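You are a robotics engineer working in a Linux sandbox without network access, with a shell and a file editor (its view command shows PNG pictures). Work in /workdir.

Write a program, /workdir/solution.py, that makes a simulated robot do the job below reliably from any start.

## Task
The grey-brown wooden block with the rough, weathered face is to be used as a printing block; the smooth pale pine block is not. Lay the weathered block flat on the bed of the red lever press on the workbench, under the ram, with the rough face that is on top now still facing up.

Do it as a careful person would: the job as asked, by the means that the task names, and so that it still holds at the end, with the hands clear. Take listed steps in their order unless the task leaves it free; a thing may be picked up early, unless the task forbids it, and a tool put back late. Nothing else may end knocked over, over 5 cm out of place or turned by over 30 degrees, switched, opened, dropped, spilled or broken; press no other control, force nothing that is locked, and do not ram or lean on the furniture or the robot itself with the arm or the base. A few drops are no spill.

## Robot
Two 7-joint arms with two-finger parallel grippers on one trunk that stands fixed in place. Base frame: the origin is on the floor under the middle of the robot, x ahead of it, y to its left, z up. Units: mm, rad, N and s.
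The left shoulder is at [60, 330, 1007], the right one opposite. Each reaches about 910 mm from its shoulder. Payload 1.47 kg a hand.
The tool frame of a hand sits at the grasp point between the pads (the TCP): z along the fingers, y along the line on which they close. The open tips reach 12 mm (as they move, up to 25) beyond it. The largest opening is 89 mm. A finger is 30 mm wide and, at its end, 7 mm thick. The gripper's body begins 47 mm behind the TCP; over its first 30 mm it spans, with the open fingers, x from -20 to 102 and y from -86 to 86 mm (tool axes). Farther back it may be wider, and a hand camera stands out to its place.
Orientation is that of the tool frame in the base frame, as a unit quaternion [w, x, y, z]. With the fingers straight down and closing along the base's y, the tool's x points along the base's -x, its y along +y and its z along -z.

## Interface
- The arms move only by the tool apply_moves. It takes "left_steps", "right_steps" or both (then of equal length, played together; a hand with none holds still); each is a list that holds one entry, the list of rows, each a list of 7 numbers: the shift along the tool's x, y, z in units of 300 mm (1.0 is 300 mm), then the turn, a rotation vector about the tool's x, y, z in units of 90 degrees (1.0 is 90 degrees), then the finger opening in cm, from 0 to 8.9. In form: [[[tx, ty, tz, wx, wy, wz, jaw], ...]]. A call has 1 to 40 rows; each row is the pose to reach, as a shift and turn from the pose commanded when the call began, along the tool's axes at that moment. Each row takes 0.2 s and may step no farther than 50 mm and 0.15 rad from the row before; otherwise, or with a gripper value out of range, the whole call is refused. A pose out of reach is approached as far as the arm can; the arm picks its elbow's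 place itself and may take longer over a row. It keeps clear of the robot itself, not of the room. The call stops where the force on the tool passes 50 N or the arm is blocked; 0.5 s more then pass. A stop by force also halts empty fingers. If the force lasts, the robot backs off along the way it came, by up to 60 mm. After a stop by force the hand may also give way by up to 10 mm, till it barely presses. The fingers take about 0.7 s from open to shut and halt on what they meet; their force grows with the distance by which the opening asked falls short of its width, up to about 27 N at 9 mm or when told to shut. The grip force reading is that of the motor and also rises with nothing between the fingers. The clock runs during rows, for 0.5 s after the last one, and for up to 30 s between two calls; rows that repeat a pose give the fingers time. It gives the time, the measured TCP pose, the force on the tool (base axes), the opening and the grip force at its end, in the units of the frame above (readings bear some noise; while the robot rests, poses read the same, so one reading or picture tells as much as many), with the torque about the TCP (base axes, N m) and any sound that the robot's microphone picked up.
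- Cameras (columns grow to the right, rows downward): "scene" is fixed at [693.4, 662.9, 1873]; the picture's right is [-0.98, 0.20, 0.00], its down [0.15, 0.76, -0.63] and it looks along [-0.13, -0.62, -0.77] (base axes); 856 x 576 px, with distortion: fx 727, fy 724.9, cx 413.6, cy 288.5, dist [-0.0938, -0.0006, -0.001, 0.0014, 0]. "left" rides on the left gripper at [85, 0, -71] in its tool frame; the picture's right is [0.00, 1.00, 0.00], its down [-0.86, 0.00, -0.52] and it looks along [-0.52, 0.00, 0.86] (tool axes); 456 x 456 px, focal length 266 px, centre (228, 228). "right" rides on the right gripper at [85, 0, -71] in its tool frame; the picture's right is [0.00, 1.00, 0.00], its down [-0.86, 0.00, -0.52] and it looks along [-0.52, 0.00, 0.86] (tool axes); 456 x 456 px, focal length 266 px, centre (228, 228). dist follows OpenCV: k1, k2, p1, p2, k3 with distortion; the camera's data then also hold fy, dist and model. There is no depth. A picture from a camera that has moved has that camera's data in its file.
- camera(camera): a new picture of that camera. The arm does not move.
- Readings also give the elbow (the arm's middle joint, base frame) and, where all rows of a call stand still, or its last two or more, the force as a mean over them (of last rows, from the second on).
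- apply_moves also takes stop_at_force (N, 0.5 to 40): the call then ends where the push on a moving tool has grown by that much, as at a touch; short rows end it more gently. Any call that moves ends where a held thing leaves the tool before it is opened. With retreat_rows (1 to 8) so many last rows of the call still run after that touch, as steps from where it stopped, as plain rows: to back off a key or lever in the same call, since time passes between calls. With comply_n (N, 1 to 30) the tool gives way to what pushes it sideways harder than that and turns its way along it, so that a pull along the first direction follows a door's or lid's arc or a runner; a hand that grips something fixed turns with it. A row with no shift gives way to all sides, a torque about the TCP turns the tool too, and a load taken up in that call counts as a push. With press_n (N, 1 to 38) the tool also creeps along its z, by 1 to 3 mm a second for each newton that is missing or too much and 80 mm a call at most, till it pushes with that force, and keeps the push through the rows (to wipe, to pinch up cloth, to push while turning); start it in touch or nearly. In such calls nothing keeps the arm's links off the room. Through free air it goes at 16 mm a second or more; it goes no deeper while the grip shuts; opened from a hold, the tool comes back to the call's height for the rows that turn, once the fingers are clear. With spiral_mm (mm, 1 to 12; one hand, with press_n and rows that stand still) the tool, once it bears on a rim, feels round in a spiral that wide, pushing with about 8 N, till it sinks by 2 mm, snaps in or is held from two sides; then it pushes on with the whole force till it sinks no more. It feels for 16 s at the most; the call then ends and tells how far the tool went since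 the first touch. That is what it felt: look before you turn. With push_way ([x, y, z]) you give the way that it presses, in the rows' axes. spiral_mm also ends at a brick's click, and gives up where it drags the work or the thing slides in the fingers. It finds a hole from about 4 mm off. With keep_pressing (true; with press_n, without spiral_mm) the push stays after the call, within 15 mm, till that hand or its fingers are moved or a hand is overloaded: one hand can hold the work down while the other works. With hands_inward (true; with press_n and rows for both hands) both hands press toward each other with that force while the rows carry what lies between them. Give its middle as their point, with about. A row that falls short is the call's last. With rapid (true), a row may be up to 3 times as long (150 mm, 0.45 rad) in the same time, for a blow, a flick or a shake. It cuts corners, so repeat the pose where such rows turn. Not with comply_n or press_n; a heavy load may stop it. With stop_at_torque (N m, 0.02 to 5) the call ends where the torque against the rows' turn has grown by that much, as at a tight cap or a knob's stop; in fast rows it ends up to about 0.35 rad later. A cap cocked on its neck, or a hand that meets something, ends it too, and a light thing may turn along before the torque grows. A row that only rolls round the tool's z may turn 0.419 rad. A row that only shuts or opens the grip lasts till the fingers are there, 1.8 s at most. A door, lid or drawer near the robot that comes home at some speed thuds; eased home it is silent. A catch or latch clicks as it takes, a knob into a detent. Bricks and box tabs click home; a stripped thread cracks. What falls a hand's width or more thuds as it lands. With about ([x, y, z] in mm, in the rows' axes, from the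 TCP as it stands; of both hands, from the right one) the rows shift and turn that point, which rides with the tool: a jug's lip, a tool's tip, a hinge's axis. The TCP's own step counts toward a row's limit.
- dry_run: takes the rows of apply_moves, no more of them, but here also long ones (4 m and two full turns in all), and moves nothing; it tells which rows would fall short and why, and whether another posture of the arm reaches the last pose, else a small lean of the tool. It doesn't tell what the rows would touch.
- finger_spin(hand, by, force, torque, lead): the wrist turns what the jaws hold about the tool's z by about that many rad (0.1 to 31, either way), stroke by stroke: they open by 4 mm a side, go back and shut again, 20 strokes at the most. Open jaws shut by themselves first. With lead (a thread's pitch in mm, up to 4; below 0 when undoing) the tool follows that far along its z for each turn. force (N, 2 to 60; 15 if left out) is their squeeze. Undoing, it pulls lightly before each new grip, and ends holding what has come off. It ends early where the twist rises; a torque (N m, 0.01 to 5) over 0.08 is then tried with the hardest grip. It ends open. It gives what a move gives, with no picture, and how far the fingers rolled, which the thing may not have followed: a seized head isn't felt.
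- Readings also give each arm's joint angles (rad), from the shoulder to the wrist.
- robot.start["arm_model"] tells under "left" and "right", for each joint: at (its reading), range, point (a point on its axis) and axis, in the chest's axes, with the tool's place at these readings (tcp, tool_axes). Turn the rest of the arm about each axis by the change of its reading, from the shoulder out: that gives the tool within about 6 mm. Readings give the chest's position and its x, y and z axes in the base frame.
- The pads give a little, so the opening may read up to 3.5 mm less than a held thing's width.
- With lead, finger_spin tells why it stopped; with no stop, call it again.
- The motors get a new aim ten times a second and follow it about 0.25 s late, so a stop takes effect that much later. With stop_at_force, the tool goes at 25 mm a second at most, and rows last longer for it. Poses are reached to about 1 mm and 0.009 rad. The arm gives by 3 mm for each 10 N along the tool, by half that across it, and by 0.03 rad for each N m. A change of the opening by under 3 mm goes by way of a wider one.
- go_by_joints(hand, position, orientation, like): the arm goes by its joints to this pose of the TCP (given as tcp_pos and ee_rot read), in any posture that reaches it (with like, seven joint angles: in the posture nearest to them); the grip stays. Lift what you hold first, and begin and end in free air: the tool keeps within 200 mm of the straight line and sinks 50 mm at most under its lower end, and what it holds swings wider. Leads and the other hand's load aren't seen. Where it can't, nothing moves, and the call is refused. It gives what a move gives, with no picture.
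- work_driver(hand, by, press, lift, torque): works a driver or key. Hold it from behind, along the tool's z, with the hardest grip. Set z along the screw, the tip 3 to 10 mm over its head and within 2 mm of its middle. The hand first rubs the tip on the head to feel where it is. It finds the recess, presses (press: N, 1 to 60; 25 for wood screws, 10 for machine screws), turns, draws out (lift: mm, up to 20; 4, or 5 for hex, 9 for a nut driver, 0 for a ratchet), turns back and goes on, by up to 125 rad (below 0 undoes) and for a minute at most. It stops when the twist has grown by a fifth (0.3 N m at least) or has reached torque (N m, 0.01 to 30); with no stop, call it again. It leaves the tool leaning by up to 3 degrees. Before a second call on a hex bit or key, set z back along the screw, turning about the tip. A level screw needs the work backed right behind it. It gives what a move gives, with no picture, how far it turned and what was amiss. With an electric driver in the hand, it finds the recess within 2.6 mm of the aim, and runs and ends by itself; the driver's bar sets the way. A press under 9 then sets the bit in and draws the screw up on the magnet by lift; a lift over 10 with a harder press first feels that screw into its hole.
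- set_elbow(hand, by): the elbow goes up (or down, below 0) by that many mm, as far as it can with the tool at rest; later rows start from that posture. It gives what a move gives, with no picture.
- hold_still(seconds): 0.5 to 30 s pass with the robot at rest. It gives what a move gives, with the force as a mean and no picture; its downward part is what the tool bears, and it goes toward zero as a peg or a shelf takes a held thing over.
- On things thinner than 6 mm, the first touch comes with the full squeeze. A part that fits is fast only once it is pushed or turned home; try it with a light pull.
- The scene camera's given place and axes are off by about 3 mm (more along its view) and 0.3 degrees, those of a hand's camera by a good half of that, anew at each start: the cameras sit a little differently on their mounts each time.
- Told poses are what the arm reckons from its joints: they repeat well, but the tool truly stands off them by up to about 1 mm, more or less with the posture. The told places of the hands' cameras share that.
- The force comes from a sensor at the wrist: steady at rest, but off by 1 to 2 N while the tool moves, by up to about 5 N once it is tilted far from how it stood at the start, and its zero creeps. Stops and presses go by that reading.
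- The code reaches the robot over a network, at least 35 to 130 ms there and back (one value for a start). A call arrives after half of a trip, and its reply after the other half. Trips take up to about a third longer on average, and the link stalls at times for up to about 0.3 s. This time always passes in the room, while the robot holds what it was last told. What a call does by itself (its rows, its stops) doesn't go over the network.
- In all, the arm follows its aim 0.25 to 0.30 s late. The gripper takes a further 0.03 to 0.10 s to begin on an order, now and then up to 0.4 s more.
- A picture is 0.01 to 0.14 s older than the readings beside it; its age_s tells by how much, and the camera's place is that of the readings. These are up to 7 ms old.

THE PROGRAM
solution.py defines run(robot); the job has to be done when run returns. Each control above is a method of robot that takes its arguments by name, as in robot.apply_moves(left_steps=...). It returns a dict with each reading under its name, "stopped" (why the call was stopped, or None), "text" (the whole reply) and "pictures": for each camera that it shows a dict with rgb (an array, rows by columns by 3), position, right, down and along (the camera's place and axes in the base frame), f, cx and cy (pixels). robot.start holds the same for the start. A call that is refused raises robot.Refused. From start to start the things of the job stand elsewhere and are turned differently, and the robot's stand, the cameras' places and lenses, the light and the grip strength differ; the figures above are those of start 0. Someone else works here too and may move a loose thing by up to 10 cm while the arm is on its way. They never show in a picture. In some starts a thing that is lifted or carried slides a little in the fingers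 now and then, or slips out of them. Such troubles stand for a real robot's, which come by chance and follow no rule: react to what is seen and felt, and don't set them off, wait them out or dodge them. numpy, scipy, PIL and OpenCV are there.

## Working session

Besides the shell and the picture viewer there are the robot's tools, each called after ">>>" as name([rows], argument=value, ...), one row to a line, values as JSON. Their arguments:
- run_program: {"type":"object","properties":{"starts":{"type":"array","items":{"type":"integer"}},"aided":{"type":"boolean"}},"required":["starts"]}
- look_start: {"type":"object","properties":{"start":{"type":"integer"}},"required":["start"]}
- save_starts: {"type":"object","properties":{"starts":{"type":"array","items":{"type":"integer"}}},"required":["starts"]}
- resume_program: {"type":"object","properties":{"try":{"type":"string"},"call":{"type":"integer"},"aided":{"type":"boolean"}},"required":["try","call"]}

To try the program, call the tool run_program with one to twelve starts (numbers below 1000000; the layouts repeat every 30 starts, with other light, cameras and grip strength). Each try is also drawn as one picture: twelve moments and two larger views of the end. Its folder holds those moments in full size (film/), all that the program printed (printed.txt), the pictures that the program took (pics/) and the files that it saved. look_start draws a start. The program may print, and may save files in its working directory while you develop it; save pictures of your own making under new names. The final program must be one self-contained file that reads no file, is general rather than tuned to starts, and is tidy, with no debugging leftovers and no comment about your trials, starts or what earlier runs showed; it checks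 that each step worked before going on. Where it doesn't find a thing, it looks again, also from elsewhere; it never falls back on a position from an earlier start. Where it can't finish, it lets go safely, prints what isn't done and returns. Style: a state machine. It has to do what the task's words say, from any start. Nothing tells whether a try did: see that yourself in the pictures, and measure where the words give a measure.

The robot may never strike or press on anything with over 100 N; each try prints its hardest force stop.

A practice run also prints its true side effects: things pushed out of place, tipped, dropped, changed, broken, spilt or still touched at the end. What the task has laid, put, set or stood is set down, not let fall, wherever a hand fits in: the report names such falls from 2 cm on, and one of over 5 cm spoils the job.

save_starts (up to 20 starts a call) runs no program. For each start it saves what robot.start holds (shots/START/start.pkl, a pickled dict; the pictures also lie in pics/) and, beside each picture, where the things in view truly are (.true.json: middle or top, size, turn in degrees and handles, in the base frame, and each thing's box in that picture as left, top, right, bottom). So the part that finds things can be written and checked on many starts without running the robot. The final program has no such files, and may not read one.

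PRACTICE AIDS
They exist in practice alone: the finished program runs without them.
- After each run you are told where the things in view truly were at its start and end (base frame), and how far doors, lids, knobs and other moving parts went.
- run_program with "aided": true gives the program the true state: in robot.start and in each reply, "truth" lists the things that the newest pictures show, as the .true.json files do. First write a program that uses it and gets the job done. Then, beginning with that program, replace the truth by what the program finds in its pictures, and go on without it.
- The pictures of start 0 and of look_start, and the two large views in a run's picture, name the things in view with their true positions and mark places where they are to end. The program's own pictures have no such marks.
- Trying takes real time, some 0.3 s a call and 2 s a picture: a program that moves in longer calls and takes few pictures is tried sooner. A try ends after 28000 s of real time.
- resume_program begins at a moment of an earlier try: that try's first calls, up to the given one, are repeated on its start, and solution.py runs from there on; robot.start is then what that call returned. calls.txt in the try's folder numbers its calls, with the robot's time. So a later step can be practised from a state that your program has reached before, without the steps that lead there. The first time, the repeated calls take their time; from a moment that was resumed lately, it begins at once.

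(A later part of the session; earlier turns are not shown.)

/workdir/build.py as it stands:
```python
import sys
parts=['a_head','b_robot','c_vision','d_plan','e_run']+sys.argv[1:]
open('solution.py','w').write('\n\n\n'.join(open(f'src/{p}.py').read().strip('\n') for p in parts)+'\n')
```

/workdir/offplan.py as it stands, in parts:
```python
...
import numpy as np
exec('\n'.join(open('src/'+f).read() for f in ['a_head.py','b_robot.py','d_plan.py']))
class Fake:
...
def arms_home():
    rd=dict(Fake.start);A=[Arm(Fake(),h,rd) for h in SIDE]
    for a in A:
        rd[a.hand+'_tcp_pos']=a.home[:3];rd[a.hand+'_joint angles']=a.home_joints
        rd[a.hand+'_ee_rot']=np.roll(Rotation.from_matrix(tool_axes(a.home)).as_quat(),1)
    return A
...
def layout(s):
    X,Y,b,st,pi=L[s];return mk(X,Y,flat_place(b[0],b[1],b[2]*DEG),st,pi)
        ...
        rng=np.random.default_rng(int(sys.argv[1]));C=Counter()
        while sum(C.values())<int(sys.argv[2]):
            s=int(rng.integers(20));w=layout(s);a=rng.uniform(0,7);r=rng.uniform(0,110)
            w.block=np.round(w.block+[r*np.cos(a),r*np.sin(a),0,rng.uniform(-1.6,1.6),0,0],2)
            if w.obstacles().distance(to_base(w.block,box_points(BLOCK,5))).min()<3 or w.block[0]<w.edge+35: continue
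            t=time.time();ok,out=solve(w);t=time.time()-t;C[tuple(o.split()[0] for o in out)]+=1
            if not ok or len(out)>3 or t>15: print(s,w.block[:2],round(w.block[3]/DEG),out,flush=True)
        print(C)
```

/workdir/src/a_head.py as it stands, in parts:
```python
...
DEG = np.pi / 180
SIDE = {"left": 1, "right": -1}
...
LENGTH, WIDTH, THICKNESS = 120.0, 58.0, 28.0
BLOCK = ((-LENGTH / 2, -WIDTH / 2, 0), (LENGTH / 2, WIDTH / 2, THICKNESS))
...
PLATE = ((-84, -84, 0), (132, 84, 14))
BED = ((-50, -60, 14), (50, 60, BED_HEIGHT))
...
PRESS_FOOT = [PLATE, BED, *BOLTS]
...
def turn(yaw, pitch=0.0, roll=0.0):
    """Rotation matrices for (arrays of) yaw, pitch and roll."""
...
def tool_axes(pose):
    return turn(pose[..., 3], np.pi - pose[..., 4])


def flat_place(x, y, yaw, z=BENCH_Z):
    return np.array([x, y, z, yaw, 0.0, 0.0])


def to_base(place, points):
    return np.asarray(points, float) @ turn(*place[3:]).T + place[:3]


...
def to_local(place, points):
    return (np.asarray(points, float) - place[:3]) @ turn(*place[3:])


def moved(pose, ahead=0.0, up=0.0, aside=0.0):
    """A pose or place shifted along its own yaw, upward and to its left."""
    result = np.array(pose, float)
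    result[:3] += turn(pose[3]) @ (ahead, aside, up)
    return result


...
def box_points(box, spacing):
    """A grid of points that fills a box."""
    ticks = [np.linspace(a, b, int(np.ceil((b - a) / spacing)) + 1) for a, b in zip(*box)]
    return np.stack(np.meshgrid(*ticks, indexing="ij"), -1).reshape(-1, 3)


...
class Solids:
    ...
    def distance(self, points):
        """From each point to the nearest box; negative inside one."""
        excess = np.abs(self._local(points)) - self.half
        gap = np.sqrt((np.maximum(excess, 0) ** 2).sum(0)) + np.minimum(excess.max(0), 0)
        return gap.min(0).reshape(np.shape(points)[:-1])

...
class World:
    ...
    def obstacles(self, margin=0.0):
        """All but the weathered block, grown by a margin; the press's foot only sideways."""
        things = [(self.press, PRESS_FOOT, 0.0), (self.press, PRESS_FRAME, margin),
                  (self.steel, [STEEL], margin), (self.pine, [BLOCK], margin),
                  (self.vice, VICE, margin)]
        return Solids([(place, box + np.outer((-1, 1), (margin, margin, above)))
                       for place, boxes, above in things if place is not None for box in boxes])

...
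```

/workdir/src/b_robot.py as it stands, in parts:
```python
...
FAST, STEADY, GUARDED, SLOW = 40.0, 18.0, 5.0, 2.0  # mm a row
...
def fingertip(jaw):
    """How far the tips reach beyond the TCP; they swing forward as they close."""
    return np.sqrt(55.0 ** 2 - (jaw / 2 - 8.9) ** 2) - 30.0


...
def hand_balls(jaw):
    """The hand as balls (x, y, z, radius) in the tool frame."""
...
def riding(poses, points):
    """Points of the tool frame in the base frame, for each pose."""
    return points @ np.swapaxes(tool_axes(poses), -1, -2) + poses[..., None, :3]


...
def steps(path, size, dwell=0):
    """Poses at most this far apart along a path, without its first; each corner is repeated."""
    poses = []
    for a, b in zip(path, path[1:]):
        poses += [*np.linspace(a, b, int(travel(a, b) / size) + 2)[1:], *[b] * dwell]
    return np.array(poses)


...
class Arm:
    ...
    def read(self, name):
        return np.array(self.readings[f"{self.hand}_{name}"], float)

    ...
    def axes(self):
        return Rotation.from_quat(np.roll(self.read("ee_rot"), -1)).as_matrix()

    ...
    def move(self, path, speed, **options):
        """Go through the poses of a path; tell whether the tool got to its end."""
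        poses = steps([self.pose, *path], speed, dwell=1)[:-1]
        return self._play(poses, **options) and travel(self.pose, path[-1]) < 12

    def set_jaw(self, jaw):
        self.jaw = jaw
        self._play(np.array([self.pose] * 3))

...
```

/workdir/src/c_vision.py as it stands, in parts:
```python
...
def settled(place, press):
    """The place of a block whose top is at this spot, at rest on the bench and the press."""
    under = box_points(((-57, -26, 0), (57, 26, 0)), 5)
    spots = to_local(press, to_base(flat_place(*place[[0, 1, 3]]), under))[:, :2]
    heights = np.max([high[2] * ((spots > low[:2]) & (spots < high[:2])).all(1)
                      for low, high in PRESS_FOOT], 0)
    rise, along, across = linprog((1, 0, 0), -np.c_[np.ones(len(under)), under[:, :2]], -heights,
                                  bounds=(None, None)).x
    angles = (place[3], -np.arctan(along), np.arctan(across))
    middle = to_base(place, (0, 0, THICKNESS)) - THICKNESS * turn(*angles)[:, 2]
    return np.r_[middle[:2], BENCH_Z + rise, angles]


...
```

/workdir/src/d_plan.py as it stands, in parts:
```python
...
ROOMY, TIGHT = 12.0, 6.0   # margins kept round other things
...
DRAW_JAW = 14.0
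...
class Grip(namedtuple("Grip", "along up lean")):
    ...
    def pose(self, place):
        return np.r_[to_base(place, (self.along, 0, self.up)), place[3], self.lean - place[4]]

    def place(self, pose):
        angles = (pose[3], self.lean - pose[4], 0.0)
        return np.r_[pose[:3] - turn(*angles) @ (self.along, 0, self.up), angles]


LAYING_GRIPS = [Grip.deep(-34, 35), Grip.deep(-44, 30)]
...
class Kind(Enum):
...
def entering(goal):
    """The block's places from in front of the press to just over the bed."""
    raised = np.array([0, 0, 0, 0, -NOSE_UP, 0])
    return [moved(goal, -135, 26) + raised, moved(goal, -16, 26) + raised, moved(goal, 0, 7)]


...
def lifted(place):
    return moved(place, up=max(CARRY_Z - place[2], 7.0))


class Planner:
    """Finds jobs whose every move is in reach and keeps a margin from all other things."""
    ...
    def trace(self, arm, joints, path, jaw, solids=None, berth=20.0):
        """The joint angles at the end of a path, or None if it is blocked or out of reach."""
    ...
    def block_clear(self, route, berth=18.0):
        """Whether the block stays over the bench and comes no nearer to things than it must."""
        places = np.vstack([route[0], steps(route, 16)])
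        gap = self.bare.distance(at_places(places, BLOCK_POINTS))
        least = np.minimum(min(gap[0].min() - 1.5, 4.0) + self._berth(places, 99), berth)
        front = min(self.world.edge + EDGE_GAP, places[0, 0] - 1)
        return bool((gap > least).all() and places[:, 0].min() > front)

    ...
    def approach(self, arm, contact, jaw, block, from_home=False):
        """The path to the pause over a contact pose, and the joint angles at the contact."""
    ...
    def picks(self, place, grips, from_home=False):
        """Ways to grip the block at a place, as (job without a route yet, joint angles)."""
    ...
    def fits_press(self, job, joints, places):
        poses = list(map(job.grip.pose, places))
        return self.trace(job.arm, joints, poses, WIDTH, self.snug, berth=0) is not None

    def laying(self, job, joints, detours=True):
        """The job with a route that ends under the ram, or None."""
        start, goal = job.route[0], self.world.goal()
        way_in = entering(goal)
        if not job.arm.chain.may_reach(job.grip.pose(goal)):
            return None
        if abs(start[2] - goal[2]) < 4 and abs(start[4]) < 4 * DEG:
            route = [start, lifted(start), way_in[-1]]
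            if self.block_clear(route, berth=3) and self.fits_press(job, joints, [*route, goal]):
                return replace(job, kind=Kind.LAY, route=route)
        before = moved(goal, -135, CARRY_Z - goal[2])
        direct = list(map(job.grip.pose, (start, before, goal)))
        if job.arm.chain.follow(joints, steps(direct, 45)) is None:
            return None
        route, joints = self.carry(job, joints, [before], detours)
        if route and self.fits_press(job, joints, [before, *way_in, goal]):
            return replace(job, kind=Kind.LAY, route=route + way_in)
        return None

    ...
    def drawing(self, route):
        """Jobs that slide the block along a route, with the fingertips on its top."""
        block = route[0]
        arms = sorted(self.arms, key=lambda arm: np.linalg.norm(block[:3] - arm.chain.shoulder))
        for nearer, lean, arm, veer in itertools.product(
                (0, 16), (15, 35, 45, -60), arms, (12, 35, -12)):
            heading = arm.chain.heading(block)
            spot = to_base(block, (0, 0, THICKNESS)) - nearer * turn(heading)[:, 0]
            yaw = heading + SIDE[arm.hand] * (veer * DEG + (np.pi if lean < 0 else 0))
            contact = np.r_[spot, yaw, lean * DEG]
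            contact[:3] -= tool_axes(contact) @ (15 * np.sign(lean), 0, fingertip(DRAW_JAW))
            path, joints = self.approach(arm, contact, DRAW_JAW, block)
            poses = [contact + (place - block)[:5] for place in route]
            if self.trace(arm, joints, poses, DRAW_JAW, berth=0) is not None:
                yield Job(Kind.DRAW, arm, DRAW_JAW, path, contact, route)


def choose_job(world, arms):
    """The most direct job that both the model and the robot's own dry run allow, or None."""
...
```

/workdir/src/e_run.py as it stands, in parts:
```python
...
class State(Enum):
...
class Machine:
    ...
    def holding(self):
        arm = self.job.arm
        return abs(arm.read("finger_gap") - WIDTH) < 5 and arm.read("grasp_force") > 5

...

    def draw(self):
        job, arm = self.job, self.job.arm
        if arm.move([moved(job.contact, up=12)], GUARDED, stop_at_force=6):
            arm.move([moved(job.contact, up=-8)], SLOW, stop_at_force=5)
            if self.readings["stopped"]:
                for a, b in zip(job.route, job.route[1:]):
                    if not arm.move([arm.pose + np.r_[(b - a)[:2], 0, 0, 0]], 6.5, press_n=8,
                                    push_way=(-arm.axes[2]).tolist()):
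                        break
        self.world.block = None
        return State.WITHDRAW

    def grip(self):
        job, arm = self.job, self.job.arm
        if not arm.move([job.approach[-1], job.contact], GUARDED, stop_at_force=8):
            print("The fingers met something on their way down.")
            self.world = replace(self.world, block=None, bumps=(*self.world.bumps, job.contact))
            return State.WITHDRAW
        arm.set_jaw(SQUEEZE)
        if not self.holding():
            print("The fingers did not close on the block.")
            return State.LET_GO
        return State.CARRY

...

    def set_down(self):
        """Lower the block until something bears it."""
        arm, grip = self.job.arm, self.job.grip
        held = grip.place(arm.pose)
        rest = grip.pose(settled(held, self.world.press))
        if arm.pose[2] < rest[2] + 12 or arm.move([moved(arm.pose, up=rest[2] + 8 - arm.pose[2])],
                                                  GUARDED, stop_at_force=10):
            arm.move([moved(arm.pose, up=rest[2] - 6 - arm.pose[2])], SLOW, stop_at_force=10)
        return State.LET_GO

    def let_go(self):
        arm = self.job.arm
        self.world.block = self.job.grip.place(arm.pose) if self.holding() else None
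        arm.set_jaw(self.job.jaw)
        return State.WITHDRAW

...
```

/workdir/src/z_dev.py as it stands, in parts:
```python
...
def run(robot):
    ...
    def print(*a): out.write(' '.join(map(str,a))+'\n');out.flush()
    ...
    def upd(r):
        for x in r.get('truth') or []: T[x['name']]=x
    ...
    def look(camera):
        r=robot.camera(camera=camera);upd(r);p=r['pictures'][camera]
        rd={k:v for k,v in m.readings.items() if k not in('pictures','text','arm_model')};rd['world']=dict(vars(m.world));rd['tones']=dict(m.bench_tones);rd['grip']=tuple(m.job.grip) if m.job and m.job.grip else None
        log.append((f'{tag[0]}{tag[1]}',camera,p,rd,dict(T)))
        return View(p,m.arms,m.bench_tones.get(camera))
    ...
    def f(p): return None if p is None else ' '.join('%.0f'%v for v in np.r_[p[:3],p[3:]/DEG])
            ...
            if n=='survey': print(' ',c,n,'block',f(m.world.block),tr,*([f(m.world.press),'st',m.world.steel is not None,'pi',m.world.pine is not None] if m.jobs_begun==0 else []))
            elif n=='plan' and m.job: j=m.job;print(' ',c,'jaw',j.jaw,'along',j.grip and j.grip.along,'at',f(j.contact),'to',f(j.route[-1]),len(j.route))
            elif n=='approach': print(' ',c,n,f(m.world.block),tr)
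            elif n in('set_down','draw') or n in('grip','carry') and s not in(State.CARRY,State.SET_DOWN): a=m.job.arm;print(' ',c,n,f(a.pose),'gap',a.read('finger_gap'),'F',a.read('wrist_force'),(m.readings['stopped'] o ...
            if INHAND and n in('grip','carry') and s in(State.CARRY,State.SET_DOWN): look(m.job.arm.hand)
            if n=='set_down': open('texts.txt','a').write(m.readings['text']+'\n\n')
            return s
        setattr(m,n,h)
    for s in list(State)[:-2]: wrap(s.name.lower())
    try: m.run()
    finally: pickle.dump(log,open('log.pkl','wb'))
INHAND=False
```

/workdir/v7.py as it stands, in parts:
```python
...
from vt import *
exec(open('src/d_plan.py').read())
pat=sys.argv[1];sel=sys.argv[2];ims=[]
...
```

>>> run_program(starts=[34,64,94,124,4,31,33,36], aided=true)

```text
start 34: the program ran to its end; ended at 108 s after 62 calls; force stops 0; side effects: none; picture: runs/007_start34/film.png
truly, at the start (base frame, mm): weathered block middle [630.0, 21.0, 874.0], turned -180.0 degrees; arbor press bed top [720.0, 150.0, 890.0], turned -90.0 degrees; steel block middle [620.0, -139.0, 890.0], turned 98.0 degrees; arbor press ram middle [720.0, 150.0, 1073.0], slid to -0.0 (shut 0.0, open 65.0); arbor press lever middle [719.0, 108.0, 1230.0], turned to -0.0 degrees (shut 0.0, open 80.0); vice jaw middle [533.0, -400.0, 937.0], slid to 0.0 (shut 0.0, open 33.0); vice handle middle [441.0, -400.0, 859.0], turned to 0.0 degrees (shut 0.0, open 1980.0); pine offcut middle [650.0, 361.0, 874.0], turned 180.0 degrees
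truly, at the end (base frame, mm): weathered block middle [723.0, 152.0, 904.0], turned -180.0 degrees; arbor press bed top [720.0, 150.0, 890.0], turned -90.0 degrees; vice jaw middle [533.0, -400.0, 937.0], slid to 0.0 (shut 0.0, open 33.0); vice handle middle [441.0, -400.0, 859.0], turned to 0.0 degrees (shut 0.0, open 1980.0); arbor press ram middle [720.0, 150.0, 1073.0], slid to -0.0 (shut 0.0, open 65.0); steel block middle [620.0, -139.0, 890.0], turned 98.0 degrees; arbor press lever middle [719.0, 108.0, 1230.0], turned to -0.0 degrees (shut 0.0, open 80.0); pine offcut middle [650.0, 361.0, 874.0], turned 180.0 degrees
truly, parts that move: arbor press ram slides from 0 (shut) to 65 (open) mm: -0 at the start, -0 to -0 on the way, -0 at the end; arbor press lever turns from 0 (shut) to 80 (open) degrees: -0 at the start, -0 to -0 on the way, -0 at the end; vice jaw slides from 0 (shut) to 33 (open) mm: 0 at the start, 0 to 0 on the way, 0 at the end; vice handle turns from 0 (shut) to 1980 (open) degrees: 0 at the start, 0 to 0 on the way, 0 at the end; bearing drawer slides from 0 (shut) to 336 (open) mm: 0 at the start, 0 to 0 on the way, 0 at the end; plumbing drawer slides from 0 (shut) to 336 (open) mm: 0 at the start, 0 to 0 on the way, 0 at the end
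Lay the block with the left hand.
The block has left the fingers.
Lay the block with the left hand.
The block has left the fingers.
Lay the block with the left hand.
Done: the weathered block lies flat on the bed, under the ram.

start 64: the program ran to its end; ended at 54 s after 30 calls; force stops 0; side effects: none; picture: runs/007_start64/film.png
truly, at the start (base frame, mm): weathered block middle [630.0, 21.0, 874.0], turned -180.0 degrees; arbor press bed top [720.0, 150.0, 890.0], turned -90.0 degrees; steel block middle [620.0, -139.0, 890.0], turned 98.0 degrees; arbor press ram middle [720.0, 150.0, 1073.0], slid to -0.0 (shut 0.0, open 65.0); pine offcut middle [650.0, 361.0, 874.0], turned -180.0 degrees; vice jaw middle [533.0, -400.0, 937.0], slid to 0.0 (shut 0.0, open 33.0); arbor press lever middle [719.0, 108.0, 1230.0], turned to -0.0 degrees (shut 0.0, open 80.0); vice handle middle [441.0, -400.0, 859.0], turned to 0.0 degrees (shut 0.0, open 1980.0)
truly, at the end (base frame, mm): weathered block middle [718.0, 147.0, 904.0], turned -180.0 degrees; arbor press bed top [720.0, 150.0, 890.0], turned -90.0 degrees; vice jaw middle [533.0, -400.0, 937.0], slid to 0.0 (shut 0.0, open 33.0); vice handle middle [441.0, -400.0, 859.0], turned to 0.0 degrees (shut 0.0, open 1980.0); arbor press ram middle [720.0, 150.0, 1073.0], slid to -0.0 (shut 0.0, open 65.0); steel block middle [620.0, -139.0, 890.0], turned 98.0 degrees; arbor press lever middle [719.0, 108.0, 1230.0], turned to -0.0 degrees (shut 0.0, open 80.0); pine offcut middle [650.0, 361.0, 874.0], turned -180.0 degrees
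truly, parts that move: arbor press ram slides from 0 (shut) to 65 (open) mm: -0 at the start, -0 to -0 on the way, -0 at the end; vice jaw slides from 0 (shut) to 33 (open) mm: 0 at the start, 0 to 0 on the way, 0 at the end; arbor press lever turns from 0 (shut) to 80 (open) degrees: -0 at the start, -0 to -0 on the way, -0 at the end; vice handle turns from 0 (shut) to 1980 (open) degrees: 0 at the start, 0 to 0 on the way, 0 at the end; bearing drawer slides from 0 (shut) to 336 (open) mm: 0 at the start, 0 to 0 on the way, 0 at the end; plumbing drawer slides from 0 (shut) to 336 (open) mm: 0 at the start, 0 to 0 on the way, 0 at the end
Lay the block with the left hand.
Done: the weathered block lies flat on the bed, under the ram.

start 94: the program ran to its end; ended at 52 s after 30 calls; force stops 0; side effects: none; picture: runs/007_start94/film.png
truly, at the start (base frame, mm): weathered block middle [630.0, 21.0, 874.0], turned -180.0 degrees; arbor press bed top [720.0, 150.0, 890.0], turned -90.0 degrees; steel block middle [620.0, -139.0, 890.0], turned 98.0 degrees; vice jaw middle [533.0, -400.0, 937.0], slid to 0.0 (shut 0.0, open 33.0); arbor press ram middle [720.0, 150.0, 1073.0], slid to -0.0 (shut 0.0, open 65.0); arbor press lever middle [719.0, 108.0, 1230.0], turned to -0.0 degrees (shut 0.0, open 80.0); vice handle middle [441.0, -400.0, 859.0], turned to 0.0 degrees (shut 0.0, open 1980.0); pine offcut middle [650.0, 361.0, 874.0], turned 180.0 degrees
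truly, at the end (base frame, mm): weathered block middle [720.0, 151.0, 904.0], turned 180.0 degrees; arbor press bed top [720.0, 150.0, 890.0], turned -90.0 degrees; vice jaw middle [533.0, -400.0, 937.0], slid to 0.0 (shut 0.0, open 33.0); vice handle middle [441.0, -400.0, 859.0], turned to 0.0 degrees (shut 0.0, open 1980.0); arbor press ram middle [720.0, 150.0, 1073.0], slid to -0.0 (shut 0.0, open 65.0); steel block middle [620.0, -139.0, 890.0], turned 98.0 degrees; arbor press lever middle [719.0, 108.0, 1230.0], turned to -0.0 degrees (shut 0.0, open 80.0); pine offcut middle [650.0, 361.0, 874.0], turned 180.0 degrees
truly, parts that move: vice jaw slides from 0 (shut) to 33 (open) mm: 0 at the start, 0 to 0 on the way, 0 at the end; arbor press ram slides from 0 (shut) to 65 (open) mm: -0 at the start, -0 to -0 on the way, -0 at the end; arbor press lever turns from 0 (shut) to 80 (open) degrees: -0 at the start, -0 to -0 on the way, -0 at the end; vice handle turns from 0 (shut) to 1980 (open) degrees: 0 at the start, 0 to 0 on the way, 0 at the end; bearing drawer slides from 0 (shut) to 336 (open) mm: 0 at the start, 0 to 0 on the way, 0 at the end; plumbing drawer slides from 0 (shut) to 336 (open) mm: 0 at the start, 0 to 0 on the way, 0 at the end
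Lay the block with the left hand.
Done: the weathered block lies flat on the bed, under the ram.

start 124: the program ran to its end; ended at 53 s after 30 calls; force stops 0; side effects: none; picture: runs/007_start124/film.png
truly, at the start (base frame, mm): weathered block middle [630.0, 21.0, 874.0], turned -180.0 degrees; arbor press bed top [720.0, 150.0, 890.0], turned -90.0 degrees; steel block middle [620.0, -139.0, 890.0], turned 98.0 degrees; arbor press ram middle [720.0, 150.0, 1073.0], slid to -0.0 (shut 0.0, open 65.0); vice jaw middle [533.0, -400.0, 937.0], slid to 0.0 (shut 0.0, open 33.0); arbor press lever middle [719.0, 108.0, 1230.0], turned to -0.0 degrees (shut 0.0, open 80.0); vice handle middle [441.0, -400.0, 859.0], turned to 0.0 degrees (shut 0.0, open 1980.0); pine offcut middle [650.0, 361.0, 874.0], turned -180.0 degrees
truly, at the end (base frame, mm): weathered block middle [718.0, 152.0, 904.0], turned -180.0 degrees; arbor press bed top [720.0, 150.0, 890.0], turned -90.0 degrees; vice jaw middle [533.0, -400.0, 937.0], slid to 0.0 (shut 0.0, open 33.0); vice handle middle [441.0, -400.0, 859.0], turned to 0.0 degrees (shut 0.0, open 1980.0); arbor press ram middle [720.0, 150.0, 1073.0], slid to -0.0 (shut 0.0, open 65.0); steel block middle [620.0, -139.0, 890.0], turned 98.0 degrees; arbor press lever middle [719.0, 108.0, 1230.0], turned to -0.0 degrees (shut 0.0, open 80.0); pine offcut middle [650.0, 361.0, 874.0], turned -180.0 degrees
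truly, parts that move: arbor press ram slides from 0 (shut) to 65 (open) mm: -0 at the start, -0 to -0 on the way, -0 at the end; vice jaw slides from 0 (shut) to 33 (open) mm: 0 at the start, 0 to 0 on the way, 0 at the end; arbor press lever turns from 0 (shut) to 80 (open) degrees: -0 at the start, -0 to -0 on the way, -0 at the end; vice handle turns from 0 (shut) to 1980 (open) degrees: 0 at the start, 0 to 0 on the way, 0 at the end; bearing drawer slides from 0 (shut) to 336 (open) mm: 0 at the start, 0 to 0 on the way, 0 at the end; plumbing drawer slides from 0 (shut) to 336 (open) mm: 0 at the start, 0 to 0 on the way, 0 at the end
Lay the block with the left hand.
Done: the weathered block lies flat on the bed, under the ram.

start 4: the program ran to its end; ended at 112 s after 61 calls; force stops 0; side effects: none; picture: runs/007_start4/film.png
truly, at the start (base frame, mm): weathered block middle [630.0, 21.0, 874.0], turned -180.0 degrees; arbor press bed top [720.0, 150.0, 890.0], turned -90.0 degrees; steel block middle [620.0, -139.0, 890.0], turned 98.0 degrees; arbor press ram middle [720.0, 150.0, 1073.0], slid to -0.0 (shut 0.0, open 65.0); arbor press lever middle [719.0, 108.0, 1230.0], turned to -0.0 degrees (shut 0.0, open 80.0); vice jaw middle [533.0, -400.0, 937.0], slid to 0.0 (shut 0.0, open 33.0); pine offcut middle [650.0, 361.0, 874.0], turned -180.0 degrees; vice handle middle [441.0, -400.0, 859.0], turned to 0.0 degrees (shut 0.0, open 1980.0)
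truly, at the end (base frame, mm): weathered block middle [718.0, 150.0, 904.0], turned -180.0 degrees; arbor press bed top [720.0, 150.0, 890.0], turned -90.0 degrees; vice jaw middle [533.0, -400.0, 937.0], slid to 0.0 (shut 0.0, open 33.0); vice handle middle [441.0, -400.0, 859.0], turned to 0.0 degrees (shut 0.0, open 1980.0); arbor press ram middle [720.0, 150.0, 1073.0], slid to -0.0 (shut 0.0, open 65.0); steel block middle [620.0, -139.0, 890.0], turned 98.0 degrees; arbor press lever middle [719.0, 108.0, 1230.0], turned to -0.0 degrees (shut 0.0, open 80.0); pine offcut middle [650.0, 361.0, 874.0], turned -180.0 degrees
truly, parts that move: arbor press ram slides from 0 (shut) to 65 (open) mm: -0 at the start, -0 to -0 on the way, -0 at the end; arbor press lever turns from 0 (shut) to 80 (open) degrees: -0 at the start, -0 to -0 on the way, -0 at the end; vice jaw slides from 0 (shut) to 33 (open) mm: 0 at the start, 0 to 0 on the way, 0 at the end; vice handle turns from 0 (shut) to 1980 (open) degrees: 0 at the start, 0 to 0 on the way, 0 at the end; bearing drawer slides from 0 (shut) to 336 (open) mm: 0 at the start, 0 to 0 on the way, 0 at the end; plumbing drawer slides from 0 (shut) to 336 (open) mm: 0 at the start, 0 to 0 on the way, 0 at the end
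Lay the block with the left hand.
The block is not seen where it was.
Shift the block with the left hand.
Lay the block with the left hand.
Done: the weathered block lies flat on the bed, under the ram.

start 31: the program ran to its end; ended at 112 s after 62 calls; force stops 0; side effects: none; picture: runs/007_start31/film.png
truly, at the start (base frame, mm): weathered block middle [584.0, -96.0, 874.0], turned 56.0 degrees; arbor press bed top [720.0, 50.0, 890.0], turned -90.0 degrees; arbor press ram middle [720.0, 50.0, 1073.0], slid to -0.0 (shut 0.0, open 65.0); arbor press lever middle [719.0, 8.0, 1230.0], turned to -0.0 degrees (shut 0.0, open 80.0); steel block middle [652.0, -270.0, 890.0], turned 98.0 degrees; pine offcut middle [682.0, 230.0, 874.0], turned 180.0 degrees; vice jaw middle [533.0, -500.0, 937.0], slid to 0.0 (shut 0.0, open 33.0)
truly, at the end (base frame, mm): weathered block middle [714.0, 50.0, 904.0], turned 0.0 degrees; arbor press bed top [720.0, 50.0, 890.0], turned -90.0 degrees; vice jaw middle [533.0, -500.0, 937.0], slid to 0.0 (shut 0.0, open 33.0); vice handle middle [441.0, -500.0, 859.0], turned to 0.0 degrees (shut 0.0, open 1980.0); steel block middle [652.0, -270.0, 890.0], turned 98.0 degrees
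truly, parts that move: arbor press ram slides from 0 (shut) to 65 (open) mm: -0 at the start, -0 to -0 on the way, -0 at the end; arbor press lever turns from 0 (shut) to 80 (open) degrees: -0 at the start, -0 to -0 on the way, -0 at the end; vice jaw slides from 0 (shut) to 33 (open) mm: 0 at the start, 0 to 0 on the way, 0 at the end; vice handle turns from 0 (shut) to 1980 (open) degrees: 0 at the start, 0 to 0 on the way, 0 at the end; bearing drawer slides from 0 (shut) to 336 (open) mm: 0 at the start, 0 to 0 on the way, 0 at the end; plumbing drawer slides from 0 (shut) to 336 (open) mm: 0 at the start, 0 to 0 on the way, 0 at the end
Shift the block with the left hand.
The block is not seen where it was.
Shift the block with the right hand.
Lay the block with the right hand.
Done: the weathered block lies flat on the bed, under the ram.

start 33: the program ran to its end; ended at 98 s after 49 calls; force stops 0; side effects: none; picture: runs/007_start33/film.png
truly, at the start (base frame, mm): weathered block middle [760.0, -167.0, 874.0], turned -141.0 degrees; arbor press bed top [820.0, 200.0, 890.0], turned -90.0 degrees; vice handle middle [541.0, -350.0, 859.0], turned to 0.0 degrees (shut 0.0, open 1980.0); vice jaw middle [633.0, -350.0, 937.0], slid to 0.0 (shut 0.0, open 33.0)
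truly, at the end (base frame, mm): weathered block middle [816.0, 200.0, 904.0], turned 180.0 degrees; arbor press bed top [820.0, 200.0, 890.0], turned -90.0 degrees; vice handle middle [541.0, -350.0, 859.0], turned to 0.0 degrees (shut 0.0, open 1980.0); vice jaw middle [633.0, -350.0, 937.0], slid to 0.0 (shut 0.0, open 33.0)
truly, parts that move: vice handle turns from 0 (shut) to 1980 (open) degrees: 0 at the start, 0 to 0 on the way, 0 at the end; vice jaw slides from 0 (shut) to 33 (open) mm: 0 at the start, 0 to 0 on the way, 0 at the end; arbor press lever turns from 0 (shut) to 80 (open) degrees: -0 at the start, -0 to -0 on the way, -0 at the end; arbor press ram slides from 0 (shut) to 65 (open) mm: -0 at the start, -0 to -0 on the way, -0 at the end; brush drawer slides from 0 (shut) to 336 (open) mm: 0 at the start, 0 to 0 on the way, 0 at the end; bearing drawer slides from 0 (shut) to 336 (open) mm: 0 at the start, 0 to 0 on the way, 0 at the end; tape drawer slides from 0 (shut) to 336 (open) mm: 0 at the start, 0 to 0 on the way, 0 at the end; plumbing drawer slides from 0 (shut) to 336 (open) mm: 0 at the start, 0 to 0 on the way, 0 at the end
Shift the block with the right hand.
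Lay the block with the left hand.
Done: the weathered block lies flat on the bed, under the ram.

start 36: the program ran to its end; ended at 57 s after 30 calls; force stops 0; side effects: none; picture: runs/007_start36/film.png
truly, at the start (base frame, mm): weathered block middle [570.0, -161.0, 874.0], turned 97.0 degrees; arbor press bed top [720.0, 100.0, 890.0], turned -90.0 degrees; arbor press lever middle [719.0, 58.0, 1230.0], turned to -0.0 degrees (shut 0.0, open 80.0); arbor press ram middle [720.0, 100.0, 1073.0], slid to -0.0 (shut 0.0, open 65.0); vice jaw middle [533.0, -450.0, 937.0], slid to 0.0 (shut 0.0, open 33.0); steel block middle [658.0, -220.0, 890.0], turned 98.0 degrees; vice handle middle [441.0, -450.0, 859.0], turned to 0.0 degrees (shut 0.0, open 1980.0)
truly, at the end (base frame, mm): weathered block middle [717.0, 99.0, 904.0], turned -180.0 degrees; arbor press bed top [720.0, 100.0, 890.0], turned -90.0 degrees; vice jaw middle [533.0, -450.0, 937.0], slid to 0.0 (shut 0.0, open 33.0); vice handle middle [441.0, -450.0, 859.0], turned to 0.0 degrees (shut 0.0, open 1980.0); steel block middle [658.0, -220.0, 890.0], turned 98.0 degrees; arbor press ram middle [720.0, 100.0, 1073.0], slid to -0.0 (shut 0.0, open 65.0)
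truly, parts that move: arbor press lever turns from 0 (shut) to 80 (open) degrees: -0 at the start, -0 to -0 on the way, -0 at the end; arbor press ram slides from 0 (shut) to 65 (open) mm: -0 at the start, -0 to -0 on the way, -0 at the end; vice jaw slides from 0 (shut) to 33 (open) mm: 0 at the start, 0 to 0 on the way, 0 at the end; vice handle turns from 0 (shut) to 1980 (open) degrees: 0 at the start, 0 to 0 on the way, 0 at the end; bearing drawer slides from 0 (shut) to 336 (open) mm: 0 at the start, 0 to 0 on the way, 0 at the end; plumbing drawer slides from 0 (shut) to 336 (open) mm: 0 at the start, 0 to 0 on the way, 0 at the end
Lay the block with the right hand.
Done: the weathered block lies flat on the bed, under the ram.
```

```bash
cd /workdir; for s in 34 4 31 33; do echo == $s; cat runs/007_start$s/detail.txt; done; head -30 runs/007_start31/texts.txt | cut -c1-400
```

```text
== 34
  14 survey block 627 23 860 1 0 0 | true 630 21 874 -180 t0 718 152 860 0 0 0 st True pi True
  14 jaw 78.0 along -34 at 593 23 889 1 35 to 716 152 897 0 0 0 7
  18 approach 625 21 860 1 0 0 | true 630 21 874 -180 t0
  28 carry 547 151 931 0 35 gap 42.0 F [ 0.2 -0.3  0.1] stopped in row 8 (left hand): the held thing left the tool;  | true 587 99 881 -180 t6
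  43 survey block 587 101 871 0 -11 0 | true 587 99 881 -180 t6
  43 jaw 78.0 along -34 at 548 101 893 0 46 to 715 152 897 0 0 0 6
  47 approach 582 97 871 -2 -11 0 | true 587 99 881 -180 t6
  53 carry 547 100 924 -0 46 gap 53.2 F [ 0.3  0.2 -0.1]  | true 587 101 881 -180 t6
  70 survey block 588 102 871 0 -11 -0 | true 587 101 881 -180 t6
  70 jaw 78.0 along -34 at 549 102 893 0 46 to 715 152 897 0 0 0 6
  75 approach 583 99 871 -2 -11 -0 | true 587 101 881 -180 t6
  92 set_down 682 152 922 0 36 gap 58.0 F [ 0.4 -0.1  1.1] stopped in row 7 (left hand): the force on the tool changed  | true 723 152 904 -180 t0
  108 survey block 723 155 890 0 0 0 | true 723 152 904 -180 t0
== 4
  13 survey block 631 19 860 1 0 0 | true 630 21 874 -180 t0 720 148 860 0 0 0 st True pi True
  13 jaw 78.0 along -34 at 597 19 889 1 35 to 718 148 897 0 0 0 7
  19 approach 631 19 860 1 0 0 | true 690 -3 874 -175 t0
  35 survey block 691 -6 860 5 0 0 | true 690 -3 874 -175 t0
  35 jaw 78.0 along 0 at 691 -6 887 5 12 to 601 8 880 -25 0 0 4
  42 approach 689 -7 860 5 0 0 | true 690 -3 874 -175 t0
  56 set_down 601 8 886 -25 12 gap 58.0 F [-1.7  1.2  4.9]  | true 602 8 874 155 t0
  74 survey block 602 5 860 156 0 0 | true 602 8 874 155 t0
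  74 jaw 78.0 along -34 at 571 19 889 -24 35 to 718 148 897 0 0 0 6
  78 approach 600 4 860 155 0 0 | true 602 8 874 155 t0
  95 set_down 684 149 920 0 36 gap 58.0 F [-0.8  0.4  6.8]  | true 718 150 904 -180 t0
  112 survey block 718 149 890 1 0 0 | true 718 150 904 -180 t0
== 31
  12 survey block 583 -94 860 56 0 0 | true 584 -96 874 56 t0 717 51 860 0 0 0 st True pi True
  12 jaw 78.0 along 0 at 583 -94 885 56 0 to 598 -89 880 0 0 0 4
  17 approach 583 -94 860 56 0 0 | true 617 -146 874 56 t0
  33 survey block 616 -145 860 56 0 0 | true 617 -146 874 56 t0
  33 jaw 78.0 along -20 at 627 -129 885 -124 0 to 598 -124 880 -155 -0 -0 4
  38 approach 617 -146 860 56 0 0 | true 617 -146 874 56 t0
  52 set_down 616 -115 884 -155 0 gap 58.0 F [-3.  -1.   7.9]  | true 599 -124 874 25 t0
  71 survey block 598 -124 860 25 0 0 | true 599 -124 874 25 t0
  71 jaw 78.0 along -34 at 568 -138 889 25 35 to 716 51 897 0 0 0 6
  75 approach 602 -121 860 26 0 0 | true 599 -124 874 25 t0
  93 set_down 682 51 919 0 35 gap 58.0 F [ 0.  -0.4  7. ]  | true 714 50 904 0 t0
  112 survey block 712 52 890 -0 0 0 | true 714 50 904 0 t0
== 33
  14 survey block 758 -165 860 38 0 0 | true 760 -167 874 -141 t0 819 200 860 0 0 0 st True pi True
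  14 jaw 78.0 along 0 at 758 -165 887 -142 -12 to 696 25 880 -180 -0 -0 4
  22 approach 760 -167 860 38 0 0 | true 760 -167 874 -141 t0
  36 set_down 696 25 887 -180 -12 gap 58.1 F [0.1 0.2 5.9]  | true 695 25 874 -180 t0
  56 survey block 696 26 860 0 0 0 | true 695 25 874 -180 t0
  56 jaw 78.0 along -34 at 662 26 889 0 35 to 817 200 897 0 0 0 6
  61 approach 698 24 860 0 0 0 | true 695 25 874 -180 t0
  79 set_down 784 200 920 0 36 gap 58.1 F [-1.8 -0.1  5.1]  | true 816 200 904 180 t0
  98 survey block 816 201 890 -0 0 0 | true 816 200 904 180 t0
clock: 51.6
left_tcp_pos: [340.3, 298.2, 1170.4]
left_ee_rot: [0.0, -0.175, 0.985, 0.0]
left_wrist_force: [0.1, 0.2, 0.1]
left_moment: [-0.02, 0.02, 0.0]
left_finger_gap: 88.8
left_grasp_force: 0.1
left_joint angles: [0.778, -0.658, -0.379, 1.967, -0.234, 1.791, -2.368]
left_elbow: [-26.1, 442.0, 1269.0]
right_tcp_pos: [616.0, -115.4, 884.1]
right_ee_rot: [0.0, 0.976, 0.22, -0.002]
right_wrist_force: [-3.0, -1.0, 7.9]
right_moment: [0.09, 0.22, 0.02]
right_finger_gap: 58.0
right_grasp_force: 21.1
right_joint angles: [0.808, 0.567, -0.555, 1.595, 0.326, 1.077, -0.276]
right_elbow: [215.2, -208.1, 1230.0]
right joints allow a turn about the tool's z of: [3.665, -2.967]
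chest position: [0.0, 0.1, 1007.3]
chest axes: [[1.0, 0.0, 0.0002], [0.0, 1.0, 0.0], [-0.0002, 0.0, 1.0]]

clock: 92.9
left_tcp_pos: [339.6, 299.3, 1170.6]
left_ee_rot: [-0.001, -0.174, 0.985, 0.0]
left_wrist_force: [0.2, -0.2, 0.1]
left_moment: [0.02, 0.03, 0.0]
left_finger_gap: 88.8
left_grasp_force: 0.0
left_joint angles: [0.78, -0.66, -0.382, 1.967, -0.236, 1.794, -2.372]
left_elbow: [-27.1, 443.0, 1267.9]
```

View /workdir/runs/007_start34/film.png

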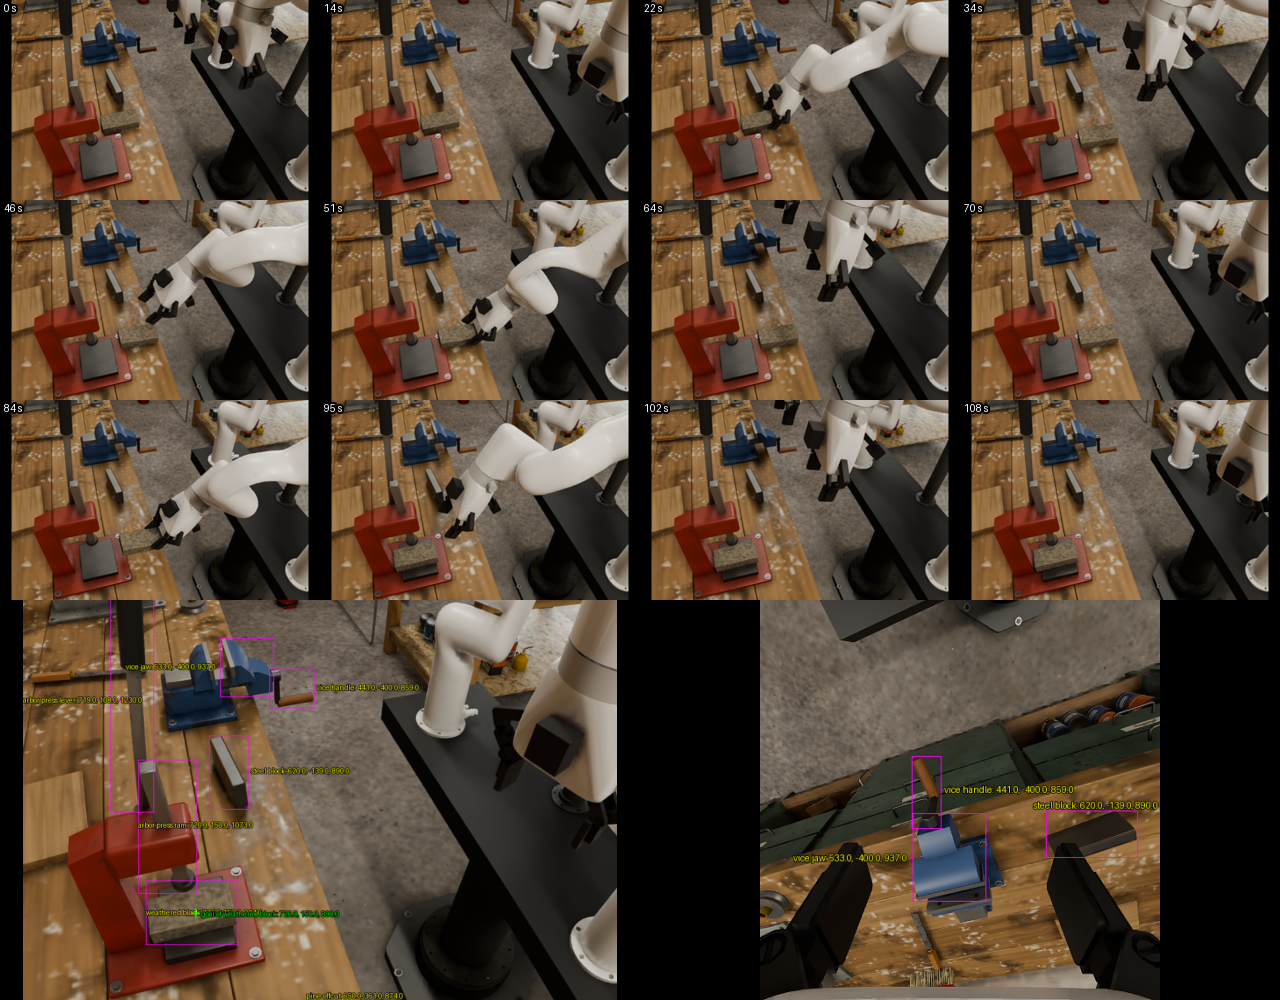

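```bash
cd /workdir && python - <<'EOF'
s=open('src/c_vision.py').read()
s=s.replace("for low, high in PRESS_FOOT], 0)","for low, high in (PLATE, BED)], 0)")
open('src/c_vision.py','w').write(s)
s=open('offplan.py').read()
s=s.replace("'b_robot.py','d_plan.py'","'b_robot.py','c_vision.py','d_plan.py'")
s=s.replace("        while sum(C.values())<int(sys.argv[2]):\n","        while sum(C.values())<int(sys.argv[2]):\n")
s=s.replace("""            if w.obstacles().distance(to_base(w.block,box_points(BLOCK,5))).min()<3 or w.block[0]<w.edge+35: continue
""","""            if len(sys.argv)>3:
                w=layout(s);j=choose_job(w,arms_home())
                if j.kind==Kind.DRAW: continue
                if j.kind==Kind.SHIFT and rng.random()<.7:
                    e=j.route[-1];w.block=flat_place(e[0],e[1],e[3]);j=choose_job(w,arms_home())
                P=steps(j.route[1:],4);p=P[rng.integers(len(P))]
                w.block=settled(flat_place(*(p[[0,1,3]]+rng.normal(size=3)*(9,9,.12))),w.press)
                if w.obstacles().distance(to_base(w.block,box_points(BLOCK,5))).min()<-4: continue
            elif w.obstacles().distance(to_base(w.block,box_points(BLOCK,5))).min()<3 or w.block[0]<w.edge+35: continue
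""")
s=s.replace("print(s,w.block[:2],round(w.block[3]/DEG),out,flush=True)","print(s,w.block[:2].round(),(w.block-w.press)[:3].round(),(w.block[3:]/DEG).round(),out,flush=True)")
open('offplan.py','w').write(s)
EOF
(timeout 550 python offplan.py 1 250 slip > o1.txt &  timeout 550 python offplan.py 2 400 > o2.txt; wait); cut -c1-260 o1.txt o2.txt
```

```text
15 [777. 108.] [ 7.  8. 30.] [-5.  0. -0.] ['NONE 0.8s']
Counter({('LAY',): 217, ('SHIFT', 'LAY'): 32, ('NONE',): 1})
7 [ 827. -245.] [  57. -295.    0.] [-112.    0.    0.] ['NONE 8.4s']
Counter({('LAY',): 193, ('SHIFT', 'LAY'): 166, ('DRAW', 'SHIFT', 'LAY'): 30, ('DRAW', 'LAY'): 9, ('NONE',): 1, ('DRAW', 'DRAW', 'LAY'): 1})
```

```bash
cd /workdir && cat > p1.py <<'EOF'
from offplan import *
A=arms_home()
w=layout(15);w.block=flat_place(777,108,-5*DEG,890)
P=Planner(w,A,TIGHT)
for job,j in P.picks(w.block,LAYING_GRIPS):
    goal=w.goal();route=[job.route[0],lifted(job.route[0]),entering(goal)[-1]]
    print(job.arm.hand,job.grip,P.block_clear(route,berth=3),P.fits_press(job,j,[*route,goal]))
for g in LAYING_GRIPS:
    for p in(w.block,w.goal()):
        b=hand_balls(69.);d=P.bare.distance(riding(g.pose(p),b[:,:3]))-b[:,3];print(g,d.min(),b[d.argmin()])
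w=layout(7);w.block=flat_place(827,-245,-112*DEG);P=Planner(w,A,TIGHT);block=w.block
n=0
for nearer,lean,arm,veer in itertools.product((0,16,-16),(0,15,25,35,45,-30,-45,-60),A,(12,35,60,-12,-35)):
    heading = arm.chain.heading(block)
    spot = to_base(block, (0, 0, THICKNESS)) - nearer * turn(heading)[:, 0]
    yaw = heading + SIDE[arm.hand] * (veer * DEG + (np.pi if lean < 0 else 0))
    contact = np.r_[spot, yaw, lean * DEG]
    contact[:3] -= tool_axes(contact) @ (15 * np.sign(lean), 0, fingertip(DRAW_JAW))
    path,j=P.approach(arm,contact,DRAW_JAW,block)
    if path: print(nearer,lean,arm.hand,veer,[P.trace(arm,j,[contact,contact+(0,dy,0,0,0),contact+(-80,dy,0,0,0)],DRAW_JAW,berth=0) is not None for dy in(100,120,140)])
EOF
python p1.py
```

```text
left Grip(along=-34, up=np.float64(29.278514591875737), lean=0.6108652381980153) True False
right Grip(along=-34, up=np.float64(29.278514591875737), lean=0.6108652381980153) True False
left Grip(along=-44, up=np.float64(29.186255919910717), lean=0.5235987755982988) True False
Grip(along=-34, up=np.float64(29.278514591875737), lean=0.6108652381980153) 5.37396240234375 [15.         34.5        18.67894822  0.        ]
Grip(along=-34, up=np.float64(29.278514591875737), lean=0.6108652381980153) 5.37396240234375 [15.         34.5        18.67894822  0.        ]
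Grip(along=-44, up=np.float64(29.186255919910717), lean=0.5235987755982988) 5.50982666015625 [15.         34.5        18.67894822  0.        ]
Grip(along=-44, up=np.float64(29.186255919910717), lean=0.5235987755982988) 5.50982666015625 [15.         34.5        18.67894822  0.        ]
0 25 right 12 [True, True, False]
0 -30 right 12 [True, True, True]
0 -30 right 35 [True, False, False]
0 -30 right -12 [True, True, True]
0 -30 right -35 [True, True, True]
0 -45 right 12 [True, True, True]
0 -45 right 35 [True, True, True]
0 -45 right -12 [True, True, True]
0 -45 right -35 [True, True, True]
0 -60 right 60 [False, False, False]
16 25 right 12 [True, True, True]
16 25 right 35 [True, False, False]
16 25 right -12 [True, True, True]
16 45 right 60 [False, False, False]
16 -30 right 12 [True, True, True]
16 -30 right 35 [True, True, True]
16 -30 right -12 [True, True, True]
16 -30 right -35 [True, True, True]
16 -45 right 12 [True, True, True]
16 -45 right 35 [True, True, True]
16 -45 right 60 [False, False, False]
16 -45 right -12 [True, True, True]
16 -45 right -35 [True, True, True]
16 -60 right 60 [False, False, False]
-16 -30 right 12 [True, True, True]
-16 -30 right -12 [True, True, True]
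-16 -45 right 12 [True, True, True]
-16 -45 right 35 [True, True, True]
-16 -45 right -12 [True, True, True]
-16 -45 right -35 [True, True, True]
-16 -60 right 35 [True, True, True]
-16 -60 right 60 [False, False, False]
```

```bash
cd /workdir && python - <<'EOF'
s=open('src/d_plan.py').read()
s=s.replace("(0, 16), (15, 35, 45, -60), arms","(0, 16), (15, 25, 35, 45, -40, -60), arms")
s=s.replace("route = [start, lifted(start), way_in[-1]]","route = [start, moved(start, up=5), way_in[-1]]")
open('src/d_plan.py','w').write(s)
s=open('src/e_run.py').read()
a=s.index("    def draw(self):");b=s.index("    def grip(self):")
s=s[:a]+'''    def draw(self):
        job, arm = self.job, self.job.arm
        if arm.touch_down(job.contact, 5):
            for a, b in zip(job.route, job.route[1:]):
                if not arm.move([arm.pose + np.r_[(b - a)[:2], 0, 0, 0]], GUARDED, press_n=8,
                                push_way=(-arm.axes[2]).tolist()):
                    break
        else:
            print("The fingertips did not come down on the block.")
        self.world.block = None
        return State.WITHDRAW

'''+s[b:]
a=s.index("    def set_down(self):");b=s.index("    def let_go(self):")
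s=s[:a]+'''    def set_down(self):
        """Lower the block, wherever it is, until something bears it."""
        arm, grip = self.job.arm, self.job.grip
        rest = grip.pose(settled(grip.place(arm.pose), self.world.press))
        if not arm.touch_down(np.r_[arm.pose[:2], rest[2], arm.pose[3:]], 9):
            print("The block did not come to rest at the expected height.")
        return State.LET_GO

'''+s[b:]
open('src/e_run.py','w').write(s)
s=open('src/b_robot.py').read()
s=s.replace('''    def set_jaw(self''','''    def touch_down(self, pose, force):
        """Sink toward a pose until a touch; tell whether it came at about that height."""
        over = moved(pose, up=8)
        if self.pose[2] < over[2] + 3 or self.move([over], GUARDED, stop_at_force=force):
            self.move([moved(pose, up=-14)], SLOW, stop_at_force=force)
        return abs(self.pose[2] - pose[2]) < 7

    def set_jaw(self''')
open('src/b_robot.py','w').write(s)
s=open('src/z_dev.py').read()
s=s.replace("    for s in list(State)[:-2]: wrap","""    def wrapmove(a):
        g=a.move
        def h(path,speed,**k):
            r=g(path,speed,**k);upd(m.readings);b=T.get('weathered block')
            if tag[0]=='carry' and b:
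                nom=m.job.grip.place(a.pose);d=to_local(nom,b['centre'])-(0,0,14);t=b['tilt']-abs(nom[4]/DEG)
                if abs(d[2])>2.5 or abs(t)>2.5:
                    print('      slid',m.readings['clock'],f(nom),d.round(1),'tilt',b['tilt'],a.read('finger_gap'),a.read('grasp_force'),a.read('wrist_force'))
                    if m.holding(): look(a.hand)
            return r
        a.move=h
    for a in m.arms: wrapmove(a)
    for s in list(State)[:-2]: wrap""").replace("INHAND=False","INHAND=True")
open('src/z_dev.py','w').write(s)
EOF
python build.py z_dev && python -c "import solution"
```

```text
(no output)
```

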